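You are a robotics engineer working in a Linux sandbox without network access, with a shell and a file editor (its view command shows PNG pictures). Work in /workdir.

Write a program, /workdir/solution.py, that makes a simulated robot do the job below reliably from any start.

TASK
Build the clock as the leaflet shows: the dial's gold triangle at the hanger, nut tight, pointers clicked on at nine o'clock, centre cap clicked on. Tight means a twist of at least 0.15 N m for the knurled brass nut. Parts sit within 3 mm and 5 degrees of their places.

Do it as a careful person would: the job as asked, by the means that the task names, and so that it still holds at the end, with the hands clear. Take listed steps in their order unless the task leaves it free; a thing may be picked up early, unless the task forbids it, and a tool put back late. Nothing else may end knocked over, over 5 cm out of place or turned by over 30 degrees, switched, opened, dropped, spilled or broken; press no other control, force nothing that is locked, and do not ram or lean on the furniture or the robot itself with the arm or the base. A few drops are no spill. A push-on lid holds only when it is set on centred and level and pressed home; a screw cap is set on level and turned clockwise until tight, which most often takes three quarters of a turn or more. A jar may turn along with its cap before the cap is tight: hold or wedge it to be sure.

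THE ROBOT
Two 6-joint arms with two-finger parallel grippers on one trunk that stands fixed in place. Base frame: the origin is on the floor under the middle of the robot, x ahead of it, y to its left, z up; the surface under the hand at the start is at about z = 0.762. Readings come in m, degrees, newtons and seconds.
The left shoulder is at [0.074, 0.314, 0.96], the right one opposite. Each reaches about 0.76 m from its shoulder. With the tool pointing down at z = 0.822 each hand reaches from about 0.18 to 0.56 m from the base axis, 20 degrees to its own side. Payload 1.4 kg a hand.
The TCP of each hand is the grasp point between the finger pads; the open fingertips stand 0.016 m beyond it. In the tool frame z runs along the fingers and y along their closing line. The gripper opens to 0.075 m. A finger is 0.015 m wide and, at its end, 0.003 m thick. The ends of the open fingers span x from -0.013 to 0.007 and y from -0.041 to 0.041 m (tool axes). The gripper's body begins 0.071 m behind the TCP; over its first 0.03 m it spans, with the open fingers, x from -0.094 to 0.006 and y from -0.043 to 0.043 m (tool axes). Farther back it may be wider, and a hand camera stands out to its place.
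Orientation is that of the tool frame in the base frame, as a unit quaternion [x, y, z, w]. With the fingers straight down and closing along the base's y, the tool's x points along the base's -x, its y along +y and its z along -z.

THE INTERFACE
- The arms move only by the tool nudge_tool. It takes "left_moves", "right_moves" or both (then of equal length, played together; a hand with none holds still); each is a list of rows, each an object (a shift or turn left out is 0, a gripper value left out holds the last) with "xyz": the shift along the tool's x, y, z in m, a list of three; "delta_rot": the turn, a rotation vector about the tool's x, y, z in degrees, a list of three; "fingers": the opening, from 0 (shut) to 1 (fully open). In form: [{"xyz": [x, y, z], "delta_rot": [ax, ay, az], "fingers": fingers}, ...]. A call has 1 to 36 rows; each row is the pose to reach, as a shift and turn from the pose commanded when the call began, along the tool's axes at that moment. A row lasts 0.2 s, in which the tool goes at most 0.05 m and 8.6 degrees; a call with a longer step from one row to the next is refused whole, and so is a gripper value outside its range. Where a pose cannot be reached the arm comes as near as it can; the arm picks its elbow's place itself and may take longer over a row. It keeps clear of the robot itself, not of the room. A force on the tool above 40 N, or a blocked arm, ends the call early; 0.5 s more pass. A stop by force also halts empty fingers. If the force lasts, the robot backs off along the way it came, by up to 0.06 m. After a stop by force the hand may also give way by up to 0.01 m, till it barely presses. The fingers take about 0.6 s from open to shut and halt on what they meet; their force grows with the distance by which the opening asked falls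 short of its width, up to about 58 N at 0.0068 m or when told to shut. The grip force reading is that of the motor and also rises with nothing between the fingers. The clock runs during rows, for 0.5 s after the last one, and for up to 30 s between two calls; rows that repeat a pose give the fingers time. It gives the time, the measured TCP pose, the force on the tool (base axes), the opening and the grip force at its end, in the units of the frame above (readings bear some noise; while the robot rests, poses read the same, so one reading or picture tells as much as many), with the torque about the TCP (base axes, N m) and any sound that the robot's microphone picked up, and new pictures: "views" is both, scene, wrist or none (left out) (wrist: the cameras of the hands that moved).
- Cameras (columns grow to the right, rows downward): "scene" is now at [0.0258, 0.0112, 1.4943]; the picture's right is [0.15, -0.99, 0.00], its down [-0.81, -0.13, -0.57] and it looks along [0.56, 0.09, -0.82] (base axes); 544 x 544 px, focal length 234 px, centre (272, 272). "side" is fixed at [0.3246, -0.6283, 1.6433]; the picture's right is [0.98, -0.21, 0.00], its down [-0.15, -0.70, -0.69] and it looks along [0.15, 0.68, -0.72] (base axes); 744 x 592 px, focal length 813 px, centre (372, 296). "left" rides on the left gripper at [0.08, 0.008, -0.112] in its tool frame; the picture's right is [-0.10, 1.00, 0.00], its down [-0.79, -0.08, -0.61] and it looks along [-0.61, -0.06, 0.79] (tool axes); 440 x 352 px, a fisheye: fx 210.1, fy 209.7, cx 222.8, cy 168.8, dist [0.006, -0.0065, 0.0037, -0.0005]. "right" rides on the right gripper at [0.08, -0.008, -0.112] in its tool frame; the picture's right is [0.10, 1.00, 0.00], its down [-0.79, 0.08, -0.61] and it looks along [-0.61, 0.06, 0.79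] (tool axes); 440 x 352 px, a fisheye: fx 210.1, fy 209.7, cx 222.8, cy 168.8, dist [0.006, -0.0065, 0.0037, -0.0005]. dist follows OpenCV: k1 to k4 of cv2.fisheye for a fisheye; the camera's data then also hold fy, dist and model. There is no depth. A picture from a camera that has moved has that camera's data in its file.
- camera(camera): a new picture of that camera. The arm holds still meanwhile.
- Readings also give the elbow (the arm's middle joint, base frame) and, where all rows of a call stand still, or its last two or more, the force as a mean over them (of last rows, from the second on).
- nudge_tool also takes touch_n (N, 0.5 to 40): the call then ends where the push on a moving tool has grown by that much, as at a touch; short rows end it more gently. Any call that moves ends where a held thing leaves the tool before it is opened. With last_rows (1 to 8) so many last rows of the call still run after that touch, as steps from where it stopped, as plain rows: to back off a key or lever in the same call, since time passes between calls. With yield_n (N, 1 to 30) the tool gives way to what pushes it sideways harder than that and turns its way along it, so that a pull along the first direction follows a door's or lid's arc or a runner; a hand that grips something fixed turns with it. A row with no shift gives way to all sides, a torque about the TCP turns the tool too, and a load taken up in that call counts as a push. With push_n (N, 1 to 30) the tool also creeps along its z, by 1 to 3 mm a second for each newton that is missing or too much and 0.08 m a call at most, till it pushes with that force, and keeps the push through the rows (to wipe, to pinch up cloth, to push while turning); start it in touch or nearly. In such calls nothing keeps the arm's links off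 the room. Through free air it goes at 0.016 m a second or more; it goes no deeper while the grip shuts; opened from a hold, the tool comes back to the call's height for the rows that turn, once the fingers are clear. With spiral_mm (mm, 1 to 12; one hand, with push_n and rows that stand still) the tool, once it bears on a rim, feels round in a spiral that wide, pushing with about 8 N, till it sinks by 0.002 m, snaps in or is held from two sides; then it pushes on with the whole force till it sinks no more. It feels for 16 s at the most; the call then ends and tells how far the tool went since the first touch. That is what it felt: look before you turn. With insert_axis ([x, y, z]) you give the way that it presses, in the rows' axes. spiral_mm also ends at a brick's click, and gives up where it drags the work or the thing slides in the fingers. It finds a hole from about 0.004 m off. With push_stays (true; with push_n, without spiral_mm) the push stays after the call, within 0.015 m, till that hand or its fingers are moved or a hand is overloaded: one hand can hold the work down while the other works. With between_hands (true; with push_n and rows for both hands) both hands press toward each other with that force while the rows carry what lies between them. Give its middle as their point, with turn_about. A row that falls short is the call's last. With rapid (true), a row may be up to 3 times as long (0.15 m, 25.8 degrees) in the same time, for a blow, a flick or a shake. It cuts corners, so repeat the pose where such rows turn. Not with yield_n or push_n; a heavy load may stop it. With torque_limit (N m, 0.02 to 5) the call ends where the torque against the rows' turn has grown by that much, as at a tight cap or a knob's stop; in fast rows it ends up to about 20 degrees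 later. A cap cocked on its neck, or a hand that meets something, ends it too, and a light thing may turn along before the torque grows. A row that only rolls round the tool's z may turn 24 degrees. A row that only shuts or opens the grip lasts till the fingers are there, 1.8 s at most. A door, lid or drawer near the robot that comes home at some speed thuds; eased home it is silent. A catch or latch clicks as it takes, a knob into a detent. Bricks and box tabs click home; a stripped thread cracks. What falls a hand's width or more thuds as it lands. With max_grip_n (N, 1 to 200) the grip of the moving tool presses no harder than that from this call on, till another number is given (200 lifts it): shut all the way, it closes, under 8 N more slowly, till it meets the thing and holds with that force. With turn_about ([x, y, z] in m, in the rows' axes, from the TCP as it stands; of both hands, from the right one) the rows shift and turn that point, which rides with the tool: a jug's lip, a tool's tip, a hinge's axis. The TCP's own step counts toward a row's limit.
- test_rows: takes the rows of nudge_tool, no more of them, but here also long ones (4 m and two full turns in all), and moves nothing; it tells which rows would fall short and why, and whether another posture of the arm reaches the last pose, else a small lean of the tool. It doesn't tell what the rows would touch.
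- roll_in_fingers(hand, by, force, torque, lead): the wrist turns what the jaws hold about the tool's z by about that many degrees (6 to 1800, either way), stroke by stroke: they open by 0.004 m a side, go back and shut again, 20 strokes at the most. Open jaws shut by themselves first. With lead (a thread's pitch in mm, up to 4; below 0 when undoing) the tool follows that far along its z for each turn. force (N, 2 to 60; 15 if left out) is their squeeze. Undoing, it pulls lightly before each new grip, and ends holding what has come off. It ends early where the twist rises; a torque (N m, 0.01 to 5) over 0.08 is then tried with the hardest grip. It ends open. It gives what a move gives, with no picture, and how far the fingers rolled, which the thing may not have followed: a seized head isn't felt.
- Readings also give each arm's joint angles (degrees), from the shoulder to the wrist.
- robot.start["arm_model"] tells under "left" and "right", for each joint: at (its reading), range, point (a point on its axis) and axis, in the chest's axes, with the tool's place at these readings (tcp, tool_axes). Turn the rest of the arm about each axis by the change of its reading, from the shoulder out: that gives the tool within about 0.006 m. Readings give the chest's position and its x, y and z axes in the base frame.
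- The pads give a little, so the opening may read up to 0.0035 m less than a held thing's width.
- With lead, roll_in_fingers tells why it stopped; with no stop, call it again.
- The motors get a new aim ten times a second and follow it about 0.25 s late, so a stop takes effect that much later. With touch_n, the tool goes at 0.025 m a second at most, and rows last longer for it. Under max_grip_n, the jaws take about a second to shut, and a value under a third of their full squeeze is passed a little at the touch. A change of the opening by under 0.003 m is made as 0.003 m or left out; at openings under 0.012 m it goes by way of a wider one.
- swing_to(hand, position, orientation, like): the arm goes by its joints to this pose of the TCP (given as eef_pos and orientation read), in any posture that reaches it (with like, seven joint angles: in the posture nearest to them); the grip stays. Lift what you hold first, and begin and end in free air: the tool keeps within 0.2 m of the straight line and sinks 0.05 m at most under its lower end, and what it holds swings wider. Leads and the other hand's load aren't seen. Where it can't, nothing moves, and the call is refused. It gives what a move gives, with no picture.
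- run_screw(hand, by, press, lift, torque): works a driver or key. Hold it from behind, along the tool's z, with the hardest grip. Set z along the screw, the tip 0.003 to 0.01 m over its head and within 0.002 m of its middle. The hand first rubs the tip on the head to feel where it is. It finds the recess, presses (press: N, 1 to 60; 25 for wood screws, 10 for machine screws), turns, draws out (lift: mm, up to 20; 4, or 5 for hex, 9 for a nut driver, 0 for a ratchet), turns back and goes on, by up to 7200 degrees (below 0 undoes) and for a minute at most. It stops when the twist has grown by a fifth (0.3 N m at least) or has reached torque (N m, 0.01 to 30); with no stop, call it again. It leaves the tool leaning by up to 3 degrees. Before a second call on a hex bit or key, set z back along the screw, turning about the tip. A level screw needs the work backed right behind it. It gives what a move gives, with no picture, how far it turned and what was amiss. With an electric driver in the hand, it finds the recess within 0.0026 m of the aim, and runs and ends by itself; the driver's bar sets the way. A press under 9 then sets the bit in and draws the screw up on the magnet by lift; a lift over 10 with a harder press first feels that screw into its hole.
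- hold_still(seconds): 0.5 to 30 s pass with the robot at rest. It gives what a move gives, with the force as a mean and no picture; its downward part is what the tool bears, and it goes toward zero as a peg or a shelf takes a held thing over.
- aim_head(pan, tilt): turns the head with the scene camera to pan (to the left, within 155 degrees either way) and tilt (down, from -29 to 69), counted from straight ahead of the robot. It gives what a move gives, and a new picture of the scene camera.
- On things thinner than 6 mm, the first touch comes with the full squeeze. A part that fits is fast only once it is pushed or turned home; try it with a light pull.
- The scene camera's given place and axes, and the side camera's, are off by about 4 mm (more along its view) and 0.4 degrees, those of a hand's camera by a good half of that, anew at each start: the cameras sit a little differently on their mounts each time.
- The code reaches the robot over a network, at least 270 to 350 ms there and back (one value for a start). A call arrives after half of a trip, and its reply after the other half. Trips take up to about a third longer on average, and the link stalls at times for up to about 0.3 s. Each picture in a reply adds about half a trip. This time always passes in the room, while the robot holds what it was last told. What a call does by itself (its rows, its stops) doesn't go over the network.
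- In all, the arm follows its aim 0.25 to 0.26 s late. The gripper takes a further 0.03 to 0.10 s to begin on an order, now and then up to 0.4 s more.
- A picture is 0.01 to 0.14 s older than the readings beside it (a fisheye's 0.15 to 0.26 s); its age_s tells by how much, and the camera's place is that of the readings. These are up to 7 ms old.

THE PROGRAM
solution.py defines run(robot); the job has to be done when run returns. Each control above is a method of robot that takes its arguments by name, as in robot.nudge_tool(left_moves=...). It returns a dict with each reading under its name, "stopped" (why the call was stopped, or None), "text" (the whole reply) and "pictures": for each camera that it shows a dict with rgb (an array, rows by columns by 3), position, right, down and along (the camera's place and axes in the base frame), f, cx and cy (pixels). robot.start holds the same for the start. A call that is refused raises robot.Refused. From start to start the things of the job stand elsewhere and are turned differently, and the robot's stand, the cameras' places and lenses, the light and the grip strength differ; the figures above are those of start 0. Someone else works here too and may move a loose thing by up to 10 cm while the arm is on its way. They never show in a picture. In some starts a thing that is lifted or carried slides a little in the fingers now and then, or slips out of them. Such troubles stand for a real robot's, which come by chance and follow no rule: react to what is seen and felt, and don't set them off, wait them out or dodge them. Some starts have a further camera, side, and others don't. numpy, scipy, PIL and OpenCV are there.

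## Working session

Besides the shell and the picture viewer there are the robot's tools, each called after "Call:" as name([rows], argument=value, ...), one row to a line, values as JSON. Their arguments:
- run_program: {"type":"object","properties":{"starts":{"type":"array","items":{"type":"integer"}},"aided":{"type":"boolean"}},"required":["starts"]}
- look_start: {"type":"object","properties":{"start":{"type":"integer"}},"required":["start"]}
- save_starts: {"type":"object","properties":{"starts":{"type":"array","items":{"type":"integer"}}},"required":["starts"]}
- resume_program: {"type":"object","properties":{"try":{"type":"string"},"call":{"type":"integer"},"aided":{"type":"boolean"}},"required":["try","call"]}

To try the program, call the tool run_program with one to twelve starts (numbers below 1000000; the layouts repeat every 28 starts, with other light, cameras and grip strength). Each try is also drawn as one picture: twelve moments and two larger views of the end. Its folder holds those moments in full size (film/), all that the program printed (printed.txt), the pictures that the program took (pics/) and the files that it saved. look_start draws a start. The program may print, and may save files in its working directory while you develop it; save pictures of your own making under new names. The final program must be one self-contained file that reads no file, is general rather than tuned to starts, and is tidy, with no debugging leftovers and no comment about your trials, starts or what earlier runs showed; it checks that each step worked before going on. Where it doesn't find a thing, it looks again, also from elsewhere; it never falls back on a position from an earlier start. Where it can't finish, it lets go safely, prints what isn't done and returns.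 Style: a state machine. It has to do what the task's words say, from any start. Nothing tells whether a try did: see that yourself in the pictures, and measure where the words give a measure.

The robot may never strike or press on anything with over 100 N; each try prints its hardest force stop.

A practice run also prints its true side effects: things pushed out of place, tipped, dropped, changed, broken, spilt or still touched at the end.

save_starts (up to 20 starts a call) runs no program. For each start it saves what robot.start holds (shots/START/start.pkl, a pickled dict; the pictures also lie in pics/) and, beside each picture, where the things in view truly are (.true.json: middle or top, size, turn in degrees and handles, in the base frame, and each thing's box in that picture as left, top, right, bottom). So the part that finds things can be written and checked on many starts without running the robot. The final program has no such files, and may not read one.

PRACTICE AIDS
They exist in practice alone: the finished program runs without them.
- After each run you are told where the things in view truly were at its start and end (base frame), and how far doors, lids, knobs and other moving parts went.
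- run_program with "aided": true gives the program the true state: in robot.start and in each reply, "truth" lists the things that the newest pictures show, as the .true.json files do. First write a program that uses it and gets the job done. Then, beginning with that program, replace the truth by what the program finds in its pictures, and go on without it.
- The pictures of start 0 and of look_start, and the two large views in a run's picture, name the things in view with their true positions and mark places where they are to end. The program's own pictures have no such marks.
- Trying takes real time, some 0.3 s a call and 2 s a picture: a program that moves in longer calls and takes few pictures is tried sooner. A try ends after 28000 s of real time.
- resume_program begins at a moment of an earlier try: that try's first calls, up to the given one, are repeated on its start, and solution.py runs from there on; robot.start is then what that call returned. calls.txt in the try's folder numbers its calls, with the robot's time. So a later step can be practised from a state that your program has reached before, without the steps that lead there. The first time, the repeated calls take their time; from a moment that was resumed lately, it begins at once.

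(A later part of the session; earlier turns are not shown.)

```bash
cd /workdir && cat src/05_arm.py
```

```text
# ---------------------------------------------------------------- the arms

JOINTS = [0, 1, 3, 4, 5, 6]                                # the third reading belongs to no joint
STIFFNESS = np.array([80, 80, 80, 10, 10, 10.0])           # N m per radian
FRICTION = np.array([0.45, 1.5, 0.9, 1.4, 0.95, 0.85])     # lag of a moving joint behind its command
BACKLASH = np.array([0.17, 0, 0, 0, 0.12, 0.12])
FLEX = np.array([0, 0.035, 0.035, 0.035, 0, 0])
KICK = np.array([[0.95, 3.1, 1.9, 1.6, 1.3, 1.1],          # pulse that just frees a joint, downward
                 [1.0, 2.4, 1.5, 1.8, 1.3, 1.1]])          # and upward in its reading
KICK_RANGE = np.array([1.6, 1.6, 1.6, 2.2, 2.2, 2.2])      # how many times stronger it may have to be
YIELD = np.array([0.5, 1.2, 1.0, 0.5, 0.45, 0.45])         # travel per degree of pulse beyond that
UPRIGHT, SIDEWAYS = (0, 1, 3), (0, 1, 4)                   # joints to pulse, by how the hand is held
FULL_OPENING = 0.075


class Chain:
    """Kinematics of one arm."""

    def __init__(self, start, side):
        model = start['arm_model'][side]
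        chest = frame(start['chest position'], np.array(start['chest axes']).T)
        self.zero = np.array(model['at'])[JOINTS]
        self.low, self.high = np.array(model['range'])[JOINTS].T
        self.points = apply(chest, np.array(model['point'])[JOINTS])
        self.axes = unit(np.array(model['axis'])[JOINTS]) @ chest[:3, :3].T
        self.tool = chest @ frame(model['tcp'], Rotation.from_matrix(np.array(model['tool_axes']).T).as_matrix())

    def forward(self, q):
        """Tool pose and Jacobian (per radian) at these joint angles."""
        T, points, axes = np.eye(4), [], []
        for point, axis, angle in zip(self.points, self.axes, np.radians(q - self.zero)):
            points.append(apply(T, point))
            axes.append(T[:3, :3] @ axis)
            R = rotation(axis * angle)
            T = T @ frame(point - R @ point, R)
        T = T @ self.tool
        return T, np.vstack([np.cross(axes, T[:3, 3] - np.array(points)).T, np.array(axes).T])

    def pose(self, q):
        return self.forward(q)[0]

    def inverse(self, goal, q):
        """Joint angles for a pose, sought from q on; None if there are none."""
        weights = np.array([1, 1, 1, 0.2, 0.2, 0.2])
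        for _ in range(40):
            T, J = self.forward(q)
            error, J = twist(goal, T) * weights, J * weights[:, None]
            if np.linalg.norm(error) < 1e-5:
                return q
            step = np.degrees(np.linalg.solve(J.T @ J + 1e-5 * np.eye(6), J.T @ error))
            q = q + step * min(1, 15 / np.abs(step).max())
        return None

    def margin(self, q):
        """Degrees left to the nearest joint limit or to a stretched elbow."""
        return min((q - self.low).min(), (self.high - q).min(), q[2] - 22)


class Arm:
    """One arm: where it is thought to be, and moves that allow for its friction."""

    def __init__(self, world, side):
        start = world.robot.start
        self.world, self.side, self.sign = world, side, 1 if side == 'left' else -1
        self.chain = Chain(start, side)
        self.read(start)
        self.resync()
        self.offset = np.zeros(6)        # true joint angles less their readings
        self.bias = np.zeros(6)          # what the offsets left unexplained at the last sight
        self.band, self.centre = FRICTION.copy(), np.zeros(6)   # friction as learned: half width and middle
        self.kicks = {joints: KICK.copy() for joints in (UPRIGHT, SIDEWAYS)}
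        self.camera = inv(self.reading) @ Shot(start['pictures'][side]).pose
        self.part, self.load = None, None   # the part in the fingers, and its pose in the tool frame

    def read(self, reply):
        place = np.array(reply[self.side + '_eef_pos'])
        self.reading = frame(place, Rotation.from_quat(reply[self.side + '_orientation']).as_matrix())
        q = np.array(reply[self.side + '_joint angles'])[JOINTS]
        T, J = self.chain.forward(q)
        J = np.radians(J[:3])    # the place is given more finely than the angles
        self.q = q + J.T @ np.linalg.solve(J @ J.T + np.eye(3) * 1e-5, place - T[:3, 3])
        self.opening = reply[self.side + '_gripper_width']
        self.torque = np.array(reply[self.side + '_ft_torque'])

    def resync(self):
        """At the start, and after a stop of either arm, the commanded pose is about the measured one."""
        self.command, self.aim, self.anchor, self.adrift = self.q.copy(), self.reading.copy(), None, True

    def fix_aim(self):
        """Commands the present aim outright: rows count from the commanded pose and would carry its error along."""
        with suppress(self.world.robot.Refused):
            self.adrift = False
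            self.world.call('swing_to', hand=self.side, position=self.aim[:3, 3].tolist(),
                            orientation=Rotation.from_matrix(self.aim[:3, :3]).as_quat().tolist(),
                            like=np.insert(self.command, 2, 0).tolist())

    @property
    def link(self):
        """Joint readings without the backlash and flex that the command causes."""
        strain = self.command - self.q
        return self.q - BACKLASH * np.clip(strain / 0.08, -1, 1) - FLEX * strain

    @property
    def modelled(self):
        return self.chain.pose(self.link + self.offset)

    @property
    def pose(self):
        return shifted(self.modelled, self.bias)

    def jacobian(self, point=ORIGIN):
        """Jacobian of a point given in the tool frame."""
        T, J = self.chain.forward(self.q + self.offset)
        J[:3] += np.cross(J[3:].T, T[:3, :3] @ point).T
        return J

    def radial(self, place):
        """Azimuth of a place as seen from the shoulder."""
        x, y, _ = place - self.chain.points[0]
        return np.degrees(np.arctan2(y, x))

    def solve(self, T, near=None):
        if near is None:
            near = np.array([-self.radial(T[:3, 3]), 40, 90, 0, 90, 0])
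        q = self.chain.inverse(shifted(T, -self.bias), near + self.offset)
        if q is None or self.chain.margin(q - self.offset) < 0:
            raise OutOfReach(f'the {self.side} arm cannot reach {np.round(T[:3, 3], 3)}')
        return q - self.offset

    def bend(self, poses, margin=5):
        """The elbow's least bend over these poses; zero if one is out of reach or near a joint's limit.

        A nearly straight arm cannot be moved finely.
        """
        q, least = None, np.inf
        for T in poses:
            try:
                q = self.solve(T, q)
            except OutOfReach:
                return 0
            least = min(least, q[2] if self.chain.margin(q) >= margin else 0)
        return least

    def strain_for(self, force, point):
        """Joint commands beyond the links that make a point of the tool push with this force."""
        return np.degrees(self.jacobian(point)[:3].T @ force / STIFFNESS)

    def play(self, commands, opening=None, **options):
        """Sends joint commands as rows, a row for each unless the step is too long."""
        poses, last = [], self.aim
        for q in commands:
            T = self.chain.pose(q)
            step = twist(T, last)
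            count = int(max(np.linalg.norm(step[:3]) / 0.045, np.degrees(np.linalg.norm(step[3:])) / 8)) + 1
            poses += [shifted(last, step * (i + 1) / count) for i in range(count)]
            last = T
        fingers = {} if opening is None else {'fingers': float(np.clip(opening / FULL_OPENING, 0, 1))}
        self.anchor = None
        for first in range(0, len(poses), 36):
            batch = poses[first:first + 36]
            rows = [dict(xyz=T[:3, 3].tolist(), delta_rot=np.degrees(rotation_vector(T[:3, :3])).tolist(), **fingers)
                    for T in inv(self.aim) @ batch]
            reply = self.world.call('nudge_tool', **{self.side + '_moves': rows}, **options)
            if any('out of reach' in key for key in reply):
                self.resync()
                self.fix_aim()
                raise OutOfReach(f'the {self.side} arm fell short of its way')
            self.aim = batch[-1]
        self.command = np.array(commands[-1])

    def track(self, path, opening=None, strain=None, **options):
        """Takes the joints along a path, leading each by its friction; in free air that friction is learned."""
        start = last = self.q
        lag = np.clip(self.command - self.q - self.centre, -self.band, self.band)
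        push = self.centre + (0 if strain is None else strain)
        commands = []
        for q in path:
            lag = np.clip(lag + (q - last) * self.band / 0.06, -self.band, self.band)
            commands += [q + push + lag] if commands else [start + push + lag, q + push + lag]
            last = q
        self.play(commands + commands[-1:], opening, **options)
        if strain is None:
            way, miss = np.sign(lag), np.clip(path[-1] - self.q, -1, 1)
            telling = (np.abs(lag) >= self.band) & (((self.q - start) * way > 0.25) | (miss * way > 0.15))
            self.centre = np.clip(self.centre + 0.3 * miss * telling, -FRICTION, FRICTION)
            self.band = np.clip(self.band + 0.3 * miss * way * telling, 0.4 * FRICTION, 2 * FRICTION)

    def follow(self, poses, opening=None, **options):
        path = [self.q]
        for T in poses:
            path.append(self.solve(T, path[-1]))
        self.track(path[1:], opening, **options)

    def move(self, goal, opening=None, step=0.015, **options):
        """Straight line to a pose, step metres a row."""
        start = self.pose
        way = twist(goal, start)
        count = int(max(np.linalg.norm(way[:3]) / step, np.degrees(np.linalg.norm(way[3:])) / 5)) + 1
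        self.follow([shifted(start, way * (i + 1) / count) for i in range(count)], opening, **options)

    def glide(self, goal, opening=None):
        """Straight line in the joints to a pose, for long ways through free air."""
        if self.adrift:
            self.fix_aim()
        end = self.solve(goal)
        way = twist(goal, self.pose)
        count = int(max(np.linalg.norm(way[:3]) / 0.025, np.abs(end - self.q).max() / 5)) + 2
        ease = (1 - np.cos(np.linspace(0, np.pi, count + 1)[1:, None])) / 2
        self.track(self.q + (end - self.q) * ease, opening)

    def relax(self, opening=None, rows=2, **options):
        """Takes the strain off the joints where they stand."""
        self.play([self.link + self.centre] * rows, opening, **options)

    def pulse(self, shift, azimuth, point, look, joints):
        """Moves a point of the tool a little by one short pulse on three joints; look() then tells how far.

        A steady command would first wind a joint up against its friction and then let it jump.
        The shift is along the azimuth, across it and upward; with no height, the coarse shoulder joint is spared.
        """
        kicks, joints, axes = self.kicks[joints], list(joints), about_z(azimuth)
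        at = self.link if self.anchor is None else self.anchor
        before, J = apply(self.pose, point), axes.T @ np.radians(self.jacobian(point)[:3])
        wanted, got = np.zeros((2, 6))
        movers = joints if len(shift) == 3 else joints[::2]
        wanted[movers] = np.linalg.solve(J[:len(shift), movers], shift)
        size = np.abs(wanted) * np.linalg.norm(J, axis=0)
        used = (size > [0.0002, 0.0004, 0.0002, 0.0002, 0.0002, 0.0002]) | (size == size.max())
        way, entry = np.sign(wanted), ((wanted > 0).astype(int), np.arange(6))
        kick = kicks[entry]
        height = kick + 0.8 * np.abs(wanted) / YIELD
        rest = at + self.centre
        rest[joints] = (at + (kicks[1] - kicks[0]) / 4)[joints]
        self.play([rest, np.where(used, at + way * height, rest), rest + wanted * used])
        look()
        got[joints] = np.linalg.solve(J[:, joints], (apply(self.pose, point) - before) @ axes)
        self.anchor = 0.8 * (at + got) + 0.2 * self.link
        freed = got * way > [0.02, 0.04, 0.04, 0.05, 0.05, 0.05]
        change = 0.4 * (height - kick) + np.where(freed, -0.4 * got * way / YIELD, 0.03 * KICK[entry])
        kicks[entry] = np.clip(kick + change * used, 0.5 * KICK[entry], KICK_RANGE * KICK[entry])

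    def servo(self, point, goal, look, azimuth, tolerance, tries=25):
        """Pulses a point of the tool to its goal; tolerances are along the azimuth, across it and upward."""
        for _ in range(tries):
            error = (goal - apply(self.pose, point)) @ about_z(azimuth)
            off = np.abs(error) > tolerance
            if not off.any():
                return
            shift = np.sign(error) * np.clip(np.abs(error) - 0.3 * np.array(tolerance), 0, 0.003)
            self.pulse(shift if off[2] else shift[:2], azimuth, point, look, UPRIGHT)
        raise Trouble(f'the {self.side} hand does not settle in its place')

    def shoot(self):
        return Shot(self.world.call('camera', camera=self.side)['pictures'][self.side])

    def bodies(self):
        """The gripper and its load in the tool frame."""
        load = [(solid, self.load) for solid in SHAPES[self.part]] if self.part else []
        return at_origin(gripper(round(self.opening, 4))) + load
```

```bash
cd /workdir && cat src/06_world.py src/07_parts.py
```

```text
# ---------------------------------------------------------------- where everything is

class Thing:
    """Something that stands on the bench, with the parts that lie on it."""

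    def __init__(self, name, height, solids, index):
        self.name, self.height, self.solids = name, height, solids
        self.states = slice(index, index + 4)   # x, y, z and heading in the world's estimate
        self.pose = np.eye(4)
        self.parts = {}                         # poses in the thing's frame

    def names(self):
        """For each body, the part that it belongs to; the dial, which bears the dots, comes first."""
        names = sorted(self.parts, key=lambda name: name != 'dial')
        return [name for name in names for _ in SHAPES[name]] + [None] * len(self.solids)

    def bodies(self):
        names = sorted(self.parts, key=lambda name: name != 'dial')
        return [(solid, self.parts[name]) for name in names for solid in SHAPES[name]] + at_origin(self.solids)

    def dots(self):
        return apply(self.parts['dial'], DIAL_DOTS) if self.name == 'clock' and 'dial' in self.parts else None

    def place(self, name):
        return self.pose @ self.parts[name]

    def share_of(self, name, fit):
        """How much of one part's outline a fit of this thing has found."""
        own = np.array(self.names())[fit.owners] == name
        return fit.found[own].sum() / max(own.sum(), 8)


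# merit: outline points found less those missed; share: their share; spread: the pose's covariance
Finding = namedtuple('Finding', 'merit share pose spread')


def best(findings):
    return max(findings, key=lambda finding: finding.merit)


def fuse(a, b):
    """One finding from two that were made from different sides; its share is zero if they disagree."""
    gap, blur = twist(a.pose, b.pose), np.linalg.inv(belief(0.001, 1))   # blur: how well a camera's pose is known
    both = np.linalg.inv(a.spread + b.spread + 2 * blur)
    discord, gain = gap @ both @ gap, (b.spread + blur) @ both
    return Finding(a.merit + b.merit - discord / 2, (a.share + b.share) / 2 * (discord < 40),
                   shifted(b.pose, gain @ gap), b.spread - gain @ b.spread)


class World:
    """The robot, the things, and a Kalman filter over their poses and the arms' joint offsets."""

    def __init__(self, robot):
        self.robot, self.time, self.clicked = robot, 0, False
        self.arms = self.left, self.right = Arm(self, 'left'), Arm(self, 'right')
        self.clock = Thing('clock', MOVEMENT_TOP, [BLOCK, MOVEMENT, HANGER] + SHAFT, 12)
        self.hanger = Thing('hanger', MOVEMENT_TOP, [], 24)   # keeps its heading once the clock's is the dial's
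        self.things = {thing.name: thing for thing in (
            self.clock, Thing('dial board', BOARD_TOP, board() + [DIAL_STAND], 16),
            Thing('pointer board', BOARD_TOP, board(), 20), self.hanger)}
        self.covariance = np.diag([np.radians(2.5) ** 2] * 12 + [0.0] * 16)

    def call(self, control, **arguments):
        reply = getattr(self.robot, control)(**arguments)
        if 'left_eef_pos' in reply:
            self.time = reply['clock']
            for arm in self.arms:
                arm.read(reply)
        self.clicked |= 'snap' in str(reply.get('heard'))
        if reply.get('stopped'):
            for arm in self.arms:
                arm.resync()
            raise Stopped(reply['stopped'])
        return reply

    def other(self, arm):
        return self.right if arm is self.left else self.left

    def settle(self, thing, pose):
        """Starts a thing's estimate afresh from a rough pose."""
        thing.pose = shifted(pose, (thing.height - pose[2, 3]) * UP)
        self.covariance[thing.states, :] = self.covariance[:, thing.states] = 0
        self.loosen(thing, 0.007, 2.3, 0.001)

    def tie(self, thing, other, degrees):
        """Sets a thing's estimate to that of another, turned by an angle."""
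        thing.pose = other.pose @ frame(R=about_z(degrees))
        self.covariance[thing.states, :] = self.covariance[other.states, :]
        self.covariance[:, thing.states] = self.covariance[:, other.states]

    def loosen(self, thing, shift, degrees, height=0):
        """Allows for a thing having been pushed a little."""
        self.covariance[thing.states, thing.states] += np.diag([shift, shift, height, np.radians(degrees)]) ** 2

    def nearest(self, place):
        return min((thing for thing in self.things.values() if thing.solids),
                   key=lambda thing: np.linalg.norm((thing.pose[:3, 3] - place)[:2]))

    def ground(self, start, ray):
        """Where a ray from a point meets the bench or something broad that stands on it."""
        bodies = [body for thing in self.things.values() for body in placed(thing.bodies(), thing.pose)]
        bodies = [body for body in bodies if body[0].size > 0.036] + at_origin([BENCH])
        return start + ray * min(cast(placed(bodies, frame(-start)), ray[None])[1][0], 10)

    def surroundings(self, arm, skip=()):
        """All bodies but those of some solids, in the frame of the arm's camera."""
        bodies = [body for each in self.arms for body in placed(each.bodies(), each.pose)]
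        bodies += [body for each in self.things.values() for body in placed(each.bodies(), each.pose)]
        return placed([body for body in bodies if body[0] not in skip], inv(arm.pose @ arm.camera))

    def sight(self, arm, thing, span=0, learn=True):
        """Finds a thing with a hand camera, within span degrees at first, and corrects the arm's pose by it."""
        guess, pivot = inv(arm.pose @ arm.camera) @ thing.pose, inv(arm.camera)[:3, 3]
        bodies, chosen = thing.bodies(), None
        others = self.surroundings(arm, [solid for solid, _ in bodies])

        def credit(fit):
            """A few edges are easily matched by chance, so they count only near the guess."""
            jump = twist(inv(arm.camera @ fit.pose), inv(arm.camera @ guess))
            far = max(np.linalg.norm(jump[:3]) / 0.002, np.degrees(np.linalg.norm(jump[3:]))) > 3.5 + span
            return 0 if far and fit.found.sum() < 80 else fit.share

        for _ in range(2):
            shot = arm.shoot()
            for degrees in (span, span + 4, span + 9):
                start = search(shot, bodies, guess, others, degrees) if degrees else guess
                prior = belief(0.02, 8) if degrees else belief(0.004, 2)
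                fit = Fit(shot, bodies, start, others, prior, pivot, dots=thing.dots())
                if chosen is None or credit(fit) > credit(chosen) + 0.03:
                    chosen = fit
                if credit(chosen) > 0.6:
                    break
            if credit(chosen) > 0.45:
                seen = arm.camera @ chosen.pose
                if learn:
                    self.update(arm, thing, seen)
                arm.bias = twist(thing.pose @ inv(seen), arm.modelled)
                return shot, chosen
        raise NotSeen(f'the {thing.name} does not show in the {arm.side} camera')

    def update(self, arm, thing, seen):
        """Kalman step for a thing seen at this pose in the arm's tool frame."""
        tool = thing.pose @ inv(seen)
        joints = slice(0, 6) if arm is self.left else slice(6, 12)
        H = np.zeros((6, len(self.covariance)))
        H[:, joints] = arm.jacobian()
        H[:, thing.states] = -np.c_[np.eye(6, 3), np.r_[np.cross(UP, tool[:3, 3] - thing.pose[:3, 3]), UP]]
        self.covariance += np.diag([np.radians(0.03)] * 12 + [0.0001, 0.0001, 0, 0.001] * 3 + [0] * 4) ** 2
        noise = np.diag([0.0015] * 3 + [np.radians(0.4)] * 3) ** 2
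        miss = twist(tool, arm.modelled)
        if thing is not self.clock and miss @ np.linalg.solve(H @ self.covariance @ H.T + noise, miss) > 60:
            self.loosen(thing, 0.05, 15)     # someone has moved it
        gain = self.covariance @ H.T @ np.linalg.inv(H @ self.covariance @ H.T + noise)
        change = gain @ miss
        self.covariance -= gain @ H @ self.covariance
        for each, offsets in zip(self.arms, np.degrees(change[:12]).reshape(2, 6)):
            each.offset = each.offset + offsets
        for each in self.things.values():
            x, y, z, turn = change[each.states]
            each.pose = shifted(each.pose, np.array([x, y, z, 0, 0, turn]))

    def measure(self, arm, shot, solids, pose, shift, degrees, span=0, dots=None):
        """Finds the pose of some solids in the base frame, near a given one.

        shift and degrees say how far off the given pose may be along and about the level line
        of sight, the level line across it and the vertical.
        """
        eye = arm.pose @ arm.camera
        line = pose[:3, 3] - eye[:3, 3]
        axes = eye[:3, :3].T @ about_z(np.degrees(np.arctan2(line[1], line[0])))
        guess, bodies, others = inv(eye) @ pose, at_origin(solids), self.surroundings(arm, solids)
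        if span:
            guess = search(shot, bodies, guess, others, span)
        fit = Fit(shot, bodies, guess, others, belief(shift, degrees, axes), reaches=(5, 3, 2, 2), dots=dots)
        both = np.kron(np.eye(2), eye[:3, :3])
        return Finding(2 * fit.found.sum() - len(fit.found), fit.share, eye @ fit.pose,
                       both @ np.linalg.inv(fit.information) @ both.T)


# ---------------------------------------------------------------- the parts

@dataclass
class Part:
    board: str
    home: np.ndarray     # pose on its board
    width: float         # between the fingers
    bore: float          # radius of its hole
    hold: float          # height of the fingertips over its foot
    grip: float          # newtons
    rest: float          # height of its foot on the shaft: where the hand sets it down
    seat: float          # and where it ends
    angle: float = None  # from twelve o'clock, for a part that has to point somewhere


PARTS = {
    'spacer': Part('dial board', frame([0.05, -0.09, 0.0087]), 0.032, 0.005, -0.0025, 20, 0.004, 0),
    'dial': Part('dial board', frame([0.01, 0.04, 0.046]), 0.0065, 0.0048, 0, 40, 0.007, 0.004, 0),
    'washer': Part('dial board', frame([-0.045, -0.09, 0.0087]), 0.022, 0.0046, -0.0025, 15, 0.014, 0.010),
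    'nut': Part('pointer board', frame([0.05, 0.075, 0.0087]), 0.025, 0.0044, 0.002, 30, 0.016, 0.012),
    'hour pointer': Part('pointer board', frame([0.05, -0.0662, 0.0087], about_z(90)),
                         0.016, 0.0031, 0.003, 60, 0.0228, 0.0217, 90),
    'minute pointer': Part('pointer board', frame([-0.0662, -0.03, 0.0087]),
                           0.016, 0.0025, 0.003, 60, 0.0303, 0.0292, 0),
    'cap': Part('pointer board', frame([-0.0453, 0.075, 0.0087]), 0.013, 0.0012, 0.0018, 60, 0.0382, 0.037),
}
CLICKING = ('hour pointer', 'minute pointer', 'cap')
LEDGES = {SHAFT_TOP: 0.0009, 0.0355: 0.0023, 0.0295: 0.0029, 0.0215: 0.0039}   # the shaft's radius under each
FREE_SPOTS = {'dial board': (-0.07, -0.035, 0), 'pointer board': (-0.07, 0.022, 0)}
TRAVEL_HEIGHT = MOVEMENT_TOP + SHAFT_TOP + 0.035
DROOP = 6                # a pointer that is not clicked on hangs its tip by this angle
PITCH = 0.00075          # of the nut's thread
TWIST = 0.26             # N m at which the nut is left; about 0.06 of the reading is the wrist's friction
DIAL_LEAD = 1.7          # the dial is set ahead by this much, since the nut drags it clockwise
PATIENCE = 4000          # seconds after which a step that fails is not tried again


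def pinch(place, azimuth, tilt):
    """Tool pose whose fingertips reach down to a place, with the flat of the pads just over it."""
    R = lean(azimuth, tilt)
    return frame(place - np.interp(tilt, (25, 45), (0.0018, 0)) * toward(azimuth) - R @ CORNER, R)


def edgewise(centre, azimuth, dip):
    """Tool pose that takes a level dial by its faces, from the side."""
    R = about_z(azimuth) @ about_y(dip) @ lean(0, 90) @ about_z(-90)
    return frame(centre - DIAL_RADIUS * toward(azimuth) + 0.01 * R[:, 2], R)


def at_rim(centre, azimuth, gap):
    """Tool pose with the upright backs of the shut fingers a gap from the dial's rim."""
    R = lean(azimuth, 38)
    return frame(centre - (DIAL_RADIUS + gap + 0.0095) * toward(azimuth) - 0.014 * UP - R @ CORNER, R)


def over_blade(angle):
    """Whether a finger stands over a pointer whose blade is at this angle from the hand's azimuth."""
    return 46 < abs(wrap(angle)) < 134


def aloft(T):
    """The pose above T with the fingertips at travelling height."""
    return shifted(T, (TRAVEL_HEIGHT - apply(T, CORNER)[2]) * UP)


def slack(part, height):
    """How far off the shaft's axis a part at this height may be before its next step down."""
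    ahead = [radius for top, radius in LEDGES.items() if max(part.rest, height - 0.006) < top < height + 0.0015]
    return np.clip(0.7 * (part.bore - max(ahead)), 0.00045, 0.0012) if ahead else 0.0012



def attitudes(name):
    """For each way in which a loose part can lie, upright first, the orientations that it may have."""
    if PARTS[name].angle is None:
        ways = [(0, 0, [0])] + [(roll, 0, range(-90, 90, 10)) for roll in (90, -90) if THICKNESS[name] > 0.006]
    else:
        ways = [(roll, 4 if roll else 0, range(0, 360, 6)) for roll in (0, 90, -90, 180)]
    return [[about_z(turn) @ about_y(dip) @ about_x(roll) for turn in turns] for roll, dip, turns in ways]


def extent(name, pose):
    """The middle of a part at this pose, and the height of its lowest point."""
    solids = SHAPES[name]
    middle = apply(pose, np.mean([solid.middle for solid in solids], 0))
    return middle, corners(placed(at_origin(solids), pose))[:, 2].min()
```

```bash
cd /workdir && cat dev.py bench.py sol_bench.py; wc -l runs/041_start*/log.txt
```

```text
"""dev harness: logs, overlays, pickles"""
import sys,pickle,glob,time,traceback,os
sys.path.insert(0,'/workdir')
import clock as C
from clock import *
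np.set_printoptions(precision=1,suppress=True,linewidth=190)
S=dict(calls=0,job=None,verbose=False,draw=True,stop=None,reply=None,pics=0)
import builtins
say=builtins.print
def print(*a,**k):
    if not S.get('file'): return say(*a)
    with open('log.txt','a') as f: say(*a,file=f)
def both(*a): print(*a); S.get('file') and not str(a[0]).endswith(': done') and say(*a)
C.print=both
def mm(x): return np.r_[x[:3]*1e3,np.degrees(x[3:])]
def wrapm(cls,name):
    def deco(f):
        old=getattr(cls,name)
        setattr(cls,name,lambda self,*a,**k:f(old,self,*a,**k))
    return deco
C.World.__getstate__=lambda s:{k:v for k,v in s.__dict__.items() if k!='robot'}
_ids={id(s):(n,i) for n,ss in list(SHAPES.items())+[('SHAFT',SHAFT)] for i,s in enumerate(ss)}
class P(pickle.Pickler):
    def persistent_id(s,o): return _ids.get(id(o)) if isinstance(o,Solid) else None
class U(pickle.Unpickler):
    def persistent_load(s,p): return (SHAFT if p[0]=='SHAFT' else SHAPES[p[0]])[p[1]]
@wrapm(C.World,'call')
def _(old,w,control,**k):
    r=old(w,control,**k); S['calls']+=1
    if r.get('pictures'): S['pics']+=1
    if 'clock' in r: S['reply']=r
    if r.get('truth'): S['truth']={**S.get('truth',{}),**{t['name']:(S['calls'],t) for t in r['truth']}}
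    if r.get('stopped'): print('   STOP',S['calls'],r['stopped'])
    if r.get('heard'): print('   HEARD',S['calls'],r['heard'])
    for key in r:
        if key not in w.robot.start and key not in('stopped','pictures','truth') and 'allow' not in key and 'mean' not in key and 'so far' not in key and 'camera' not in key and 'taken' not in key and key!='heard': print('   +',S['calls'],key,r[key])
    return r
def truth(*names):
    for n,(c,t) in S.get('truth',{}).items():
        if any(x in n for x in names) and c>=S['calls']-1 and 'board' not in n and 'centre' in t: print('      T',n[-12:],np.array(t['centre'])*1e3,'yaw',t.get('yaw'),'tilt',t.get('tilt'),t.get('foot_top_z'))
def overlay(shot,fit,tag,others=()):
    if not S['draw']: return
    s=2; im=cv2.resize(shot.rgb,None,fx=s,fy=s,interpolation=cv2.INTER_CUBIC).clip(0,255).astype(np.uint8)
    if hasattr(fit,'points'):
        for u,g in zip(shot.project(apply(fit.pose,fit.points)),fit.found): cv2.circle(im,tuple(np.round((u+.5)*s-.5).astype(int)),1,(0,255,0) if g else (255,0,0),-1)
    cv2.imwrite(f'd{S["calls"]:04d}_{tag}.jpg',im[:,:,::-1],[1,80])
@wrapm(C.Fit,'__init__')
def _(old,f,shot,*a,**k): old(f,shot,*a,**k); S['fit']=f
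@wrapm(C.World,'sight')
def _(old,w,arm,thing,span=0,learn=True):
    before=inv(thing.pose)@arm.pose
    try: shot,fit=old(w,arm,thing,span,learn)
    except NotSeen: overlay(S['shot'],S['fit'],'FAIL'); raise
    if learn or fit.share<.6: overlay(shot,fit,thing.name.split()[0])
    if learn or fit.share<.6: print(f'   sight {S["calls"]} {arm.side[0]} {thing.name[:5]} {fit.share:.2f} n{len(fit.found)} jump',mm(twist(inv(thing.pose)@arm.pose,before)))
    if learn and thing.dots() is not None:
        print('      dial %.1f'%heading(inv(w.hanger.pose)@w.clock.pose),'tri %.1f %.2f'%triangle_angle(shot,fit.pose@thing.parts['dial']),'dots',(fit.owners<0).sum()//2,(fit.found&(fit.owners<0)).sum()//2,'| T',*['%s %s %s %s'%(k,S['truth'][n][1].get('yaw'),S['truth'][n][1].get('tilt'),np.array(S['truth'][n][1]['centre'])*1e3) for k,n in(('d','poured clock dial'),('n','knurled brass nut'),('w','brass washer'),('m','clock movement')) if S.get('truth',{}).get(n,(0,))[0]==S['calls']])
    return shot,fit
@wrapm(C.Arm,'shoot')
def _(old,a): S['shot']=old(a); return S['shot']
@wrapm(C.World,'measure')
def _(old,w,arm,shot,solids,pose,*a,**k):
    r=old(w,arm,shot,solids,pose,*a,**k); _,share,T,_=r
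    if S.get('quiet'): S['last']=S.get('last',[])+[(r,S['fit'],pose)]; return r
    n=_ids[id(solids[0])][0]
    if S.get('mute'):
        S['cands'].append((share,T[:3,3]*1e3,heading(T),1e3*np.linalg.norm(twist(T,pose)[:3]),S['fit']))
    elif n!='dial' or 'dots' in k:
        overlay(shot,S['fit'],'m_'+n.split()[0]); X=inv(w.clock.pose)@T
        if n!='dial' or not S.get('inpulse'): print(f'   measure {S["calls"]} {n} {share:.2f} n{len(S["fit"].found)} d',mm(twist(T,pose)),'at',X[:3,3]*1e3,'hd %.1f sl %.1f'%(heading(X),slant(X))); truth({'cap':'centre cap','nut':'brass nut'}.get(n,n))
    return r
def report(j,arm,shot,r,n,t0):
    _,fit,pose=next(x for x in S['last'] if x[0].pose is r); k=len(S['last']); pose=t0
    if n=='dial' and S.get('inpulse') and fit.share>.65: return
    overlay(shot,fit,'m_'+n.split()[0]); X=inv(j.clock.pose)@r
    print(f'   measure {S["calls"]} {n} {fit.share:.2f} n{len(fit.found)} d',mm(twist(r,pose)),'at',X[:3,3]*1e3,'hd %.1f sl %.1f'%(heading(X),slant(X)),'k',k); truth({'cap':'centre cap','nut':'brass nut'}.get(n,n))
@wrapm(C.Moves,'find_part')
def _(old,j,arm,shot,guess,*a):
    S['quiet']=1; S['last']=[]
    try: r=old(j,arm,shot,guess,*a)
    finally: S['quiet']=0
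    report(j,arm,shot,r.pose,j.name,guess); return r
@wrapm(C.Moves,'see_dial')
def _(old,j,arm,guess,span=0):
    S['quiet']=1; S['last']=[]
    try: r=old(j,arm,guess,span)
    except NotSeen: overlay(S['shot'],S['fit'],'FAIL'); raise
    finally: S['quiet']=0
    report(j,arm,S['shot'],r,'dial',guess); S['fit']=next(x for x in S['last'] if x[0].pose is r)[1]; return r
@wrapm(C.Arm,'pulse')
def _(old,a,shift,az,point,look,joints):
    p0=apply(a.pose,point); S['inpulse']=1
    try: old(a,shift,az,point,look,joints)
    finally: S['inpulse']=0
    p=apply(a.pose,point); F=about_z(az); sh=a.world.clock.pose[:3,3]
    if S['verbose']: print('      pulse',S['calls'],'want',shift*1e3,'got',(p-p0)@F*1e3,*(('at',(p-sh)@F*1e3) if np.linalg.norm((p-sh)[:2])<.03 else ()),'kick',np.round(a.kicks[joints][:,list(joints)].ravel()*100).astype(int),'%.2f'%S['fit'].share)
@wrapm(C.Arm,'servo')
def _(old,a,point,goal,look,az,*b,**k):
    c=S['calls']; e=(goal-apply(a.pose,point))@about_z(az)*1e3
    try: old(a,point,goal,look,az,*b,**k)
    finally: print('   servo',(S['calls']-c)//2,'err',e,'->',(goal-apply(a.pose,point))@about_z(az)*1e3,'J3 %.0f'%a.q[2])
@wrapm(C.Moves,'lower')
def _(old,j,arm,*a,**k):
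    c=S['calls']
    try: old(j,arm,*a,**k)
    finally: X=inv(j.clock.pose)@arm.pose@arm.load; print('   lowered',j.name,(S['calls']-c)//2,X[:3,3]*1e3,'hd %.1f'%heading(X),'q',arm.q,arm.side,'open %.1f'%(arm.opening*1e3))
@wrapm(C.Moves,'sink')
def _(old,j,aim,where,*a):
    r=old(j,aim,where,*a); print('   sink aim',aim*1e3,'end',where()*1e3,'touches',len(r)); truth({'cap':'centre cap','nut':'brass nut'}.get(j.name,j.name)); return r
@wrapm(C.Arm,'play')
def _(old,a,*b,**k):
    try: old(a,*b,**k)
    finally:
        if S.get('bear'): print('      press',S['calls'],'F',np.array(S['reply'][a.side+'_force']),'strain',a.command-a.q,'open %.1f'%(a.opening*1e3))
@wrapm(C.Moves,'bear_down')
def _(old,j,arm,point,most):
    if S['state']=='press' and j.name[:3] in S.get('push',''): return
    S['bear']=1
    try: old(j,arm,point,most)
    finally: S['bear']=0
@wrapm(C.Arm,'glide')
def _(old,a,goal,*b,**k):
    j=S['job']; u=S.get('drop',{}).get(j.name[:3])
    if S['state']=='thread' and u is not None:
        del S['drop'][j.name[:3]]; old(a,shifted(a.pose,twist(goal,a.pose)*u)); w=a.opening
        a.relax(w+.01,rows=4); a.relax(0,rows=5); print('   DROPPED at',apply(a.pose,a.load[:3,3])*1e3); raise Stopped('emulated drop')
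    old(a,goal,*b,**k)
@wrapm(C.Moves,'plan')
def _(old,j,arm):
    r=old(j,arm)
    if r[0]>-1e3 and r!=S.get('plan'): print('   plan',arm.side,np.array(r))
    S['plan']=r; return r
def tname(n): return {'cap':'centre cap','nut':'brass nut'}.get(n,n)
@wrapm(C.Moves,'leads')
def _(old,j,arm):
    S['quiet']=1; S['last']=[]
    try: r=old(j,arm)
    finally: S['quiet']=0
    print('   leads',S['calls'],len(r))
    for l in r[:4]: print('      lead %.2f'%l.score,l.place*1e3,*['| m%d s%.2f hd%.0f sl%.0f'%(f.merit,f.share,heading(f.pose),slant(f.pose)) for f in l.findings])
    truth(tname(j.name))
    if r: overlay(S['shot'],next(x for x in S['last'] if x[0] is best(r[0].findings))[1],'search')
    return r
_fuse=C.fuse
def fuse(a,b):
    r=_fuse(a,b); print('      fuse m%d s%.2f'%r[:2],r.pose[:3,3]*1e3,'hd%.0f sl%.0f'%(heading(r.pose),slant(r.pose)),'gap',mm(twist(a.pose,b.pose))); return r
C.fuse=fuse
@wrapm(C.Moves,'note_part')
def _(old,j,pose): old(j,pose); pose=j.holder.place(j.name); print('   FOUND',j.name,apply(pose,THICKNESS[j.name]/2*UP)*1e3,'hd %.0f sl %.0f'%(heading(pose),slant(pose)),'on',j.holder.name,'astray',j.astray)
@wrapm(C.Moves,'go_to_nut')
def _(old,j): r=old(j); print('   sweep',j.arm.side,np.array(j.strokes)); return r
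@wrapm(C.Moves,'rub')
def _(old,j,arm,by): print('   rub %.1f from %.1f'%(by,j.dial_angle)); old(j,arm,by)
@wrapm(C.Thing,'share_of')
def _(old,t,n,fit): r=old(t,n,fit); print('      shown %.2f'%r); return r
@wrapm(C.Moves,'find')
def _(old,j,wanted,**k):
    old(j,wanted,**k)
    for n in wanted: T=j.world.things[n].pose; print('   found',n,T[:3,3]*1e3,'%.0f'%heading(T))
@wrapm(C.Moves,'turn')
def _(old,j,arm,start,by):
    t0=arm.torque[2]
    try: old(j,arm,start,by)
    finally: print('   stroke',S['calls'],'torque %.2f -> %.2f'%(t0,arm.torque[2]),'F',np.array(S['reply'][arm.side+'_force']),'grip',S['reply'][arm.side+'_grip_force'],'turn %.1f of %.1f'%(wrap(heading(arm.pose)-heading(start)),by),'open %.1f'%(arm.opening*1e3))
class Stop(Exception): pass
@wrapm(C.Job,'step')
def _(old,j,state):
    tag=state+'_'+j.name.split()[0]; S['job']=j; S['state']=state
    if S.pop('first',None): return S['begin']
    if state not in('choose','done'):
        with open(f'j{S["calls"]:04d}_{tag}.pkl','wb') as f: P(f).dump(j)
        print(f'== {tag} call {S["calls"]} pics {S["pics"]} t {S["reply"]["clock"] if S["reply"] else 0} real {time.time()-S["t0"]:.0f}')
    if S['stop'] and tag.startswith(S['stop']): raise Stop
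    if time.time()-S['t0']>S.get('limit',1e9): raise Stop
    return old(j,state)
def load(run,call,robot=None):
    j=U(open(sorted(glob.glob(f'/workdir/runs/{run}*/j{call:04d}_*.pkl'),key=os.path.getmtime)[-1],'rb')).load(); j.world.robot=robot; S['calls']=call; return j
def go(robot,run=None,call=0,state=None,**k):
    S['file']=True; S.update(k); S['t0']=time.time()
    j=load(run,call,robot) if run else Job(robot)
    if state: S['first']=True; S['begin']=state
    try: j.run()
    except Stop: pass
    except Exception: both(traceback.format_exc())
    both('END call',S['calls'],'pics',S['pics'],'real %.0f'%(time.time()-S['t0']),'cpu %.0f'%time.process_time()); return j
"""drop bench: scripted parts, emulated drops"""
import dev,re,os
from dev import *
from dev import print
import clock as C
# drop: (where, dx, dy, roll, height)
def spot(j,where,dx,dy):
    w=j.world
    if where=='B': p=apply(j.board.pose,[dx,dy,0])
    elif where=='C': p=j.shaft+[dx,dy*j.arm.sign,0]
    return w.ground(p*[1,1,0]+UP,-UP)
def emulate(j,spec):
    arm=j.arm; where,dx,dy,roll,h=spec; g=spot(j,where,dx,dy); part=arm.pose@arm.load; T=None
    az=np.degrees(np.arctan2(arm.pose[1,2],arm.pose[0,2])); axis=part[:3,0] if j.part.angle is not None else toward(az)
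    for r in (roll,roll*.85,roll*.7,0):
        for yaw in (0,20,-20,40,-40,60,-60):
            for sg in (1,-1):
                R=about_z(arm.radial(g)-az+yaw)@rotation(axis*np.radians(sg*r))@arm.pose[:3,:3]; X=frame(g+h*UP-R@arm.load[:3,3],R)
                low=corners(placed(at_origin(gripper(.03)+[CAMERA_BODY]),X))[:,2].min(); X=shifted(X,max(0,max(g[2],BOARD_TOP+.015)+.008-low)*UP)
                top=shifted(aloft(X),.03*UP*(r>50))
                if T is None and arm.bend([top,X]) and j.clearance(X)>.008: T,A,used=X,top,r
    if T is None: T=A=aloft(arm.pose); used=-1
    j.rise(arm); arm.glide(A); arm.move(T); w=arm.opening
    arm.relax(w+.012,rows=5); print('   DROPPED',j.name,spec,'roll',used,'at',apply(arm.pose,arm.load[:3,3])*1e3); dev.say('drop',j.name,spec)
    arm.move(A); arm.relax(0,rows=5); raise Stopped('emulated drop')
def go(robot,script,limit):
    drops={n:list(d) for n,d in script}; old=C.Job.step
    def step(j,state):
        if state=='thread' and drops[j.name] and slant(frame(R=lean(0,j.grasp[0]))@j.arm.load)<12:
            print('== INHAND',j.name,'call',S['calls'],'t',j.world.time); j.tries.clear(); S['state']='bench'; emulate(j,drops[j.name].pop(0))
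        if state=='watch' and j.name=='dial' and 'dialdrop' in S:
            if S['dialdrop']: raise Stop
            S['dialdrop']=1; j.arm.relax(.02,rows=5); j.arm.move(shifted(j.arm.pose,-.03*j.arm.pose[:3,2])); j.arm.relax(0,rows=5); raise Stopped('emulated drop')
        if state=='run_down_nut': state='done'
        if state=='give_up':
            dev.both('GAVE UP',j.name)
            if len(j.todo)>1 and j.name not in('spacer','dial'):
                if j.arm.part: j.withdraw(j.arm)
                j.todo.pop(0); j.tipped=False; j.tries.clear(); j.world.clicked=False; return 'choose'
        if state=='recover' and j.tries[j.name]>3: return 'give_up'
        return old(j,state)
    C.Job.step=step
    init=C.Job.__init__
    def __init__(j,robot): init(j,robot); j.todo=[n for n,_ in script]
    C.Job.__init__=__init__
    if dict(script).get('dial'): S['dialdrop']=0
    dev.go(robot,verbose=True,limit=limit)
SP,DI,WA,NU,HO,MI,CA=PARTS
import sys,os,re
sys.path.insert(0,'/workdir')
import bench
from bench import SP,DI,WA,NU,HO,MI,CA
SCRIPTS={
0:[(WA,[('C',-.03,.13,0,.1)]),(CA,[('B',0,0,85,.05),('C',-.06,.11,30,.1)])],
1:[(HO,[('B',0,.03,85,.05),('C',-.03,.12,0,.1)]),(CA,[('C',-.02,.1,0,.14)])],
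2:[(MI,[('B',0,.03,85,.05),('C',-.05,.12,30,.1)]),(CA,[('B',0,.02,85,.05)])],
3:[(HO,[('B',.04,-.05,0,.06)]),(NU,[('B',0,.02,85,.05),('C',-.05,.12,0,.1)])],
4:[(CA,[('C',-.06,.12,85,.05),('B',0,.02,30,.1),('C',-.02,.1,0,.15)])],
5:[(SP,[('C',-.03,.12,0,.1)]),(MI,[('B',-.03,-.015,10,.08),('B',.03,-.04,0,.12)])],
6:[(SP,[]),(DI,[]),(WA,[('C',-.03,.04,0,.05)]),(CA,[('C',0,.095,0,.14)])],
7:[(MI,[('C',-.06,.13,85,.05)]),(DI,[1])],
8:[(HO,[('C',-.06,.13,85,.05),('B',0,0,0,.14),('B',0,0,40,.14)])],
}
def run(robot):
    n=int(re.search(r'start(\d+)',os.getcwd())[1])
    bench.go(robot,SCRIPTS[n],limit=2700)
   814 runs/041_start0/log.txt
   706 runs/041_start1/log.txt
   587 runs/041_start2/log.txt
   256 runs/041_start3/log.txt
   273 runs/041_start4/log.txt
   606 runs/041_start5/log.txt
   435 runs/041_start6/log.txt
   389 runs/041_start7/log.txt
   394 runs/041_start8/log.txt
  4460 total
```

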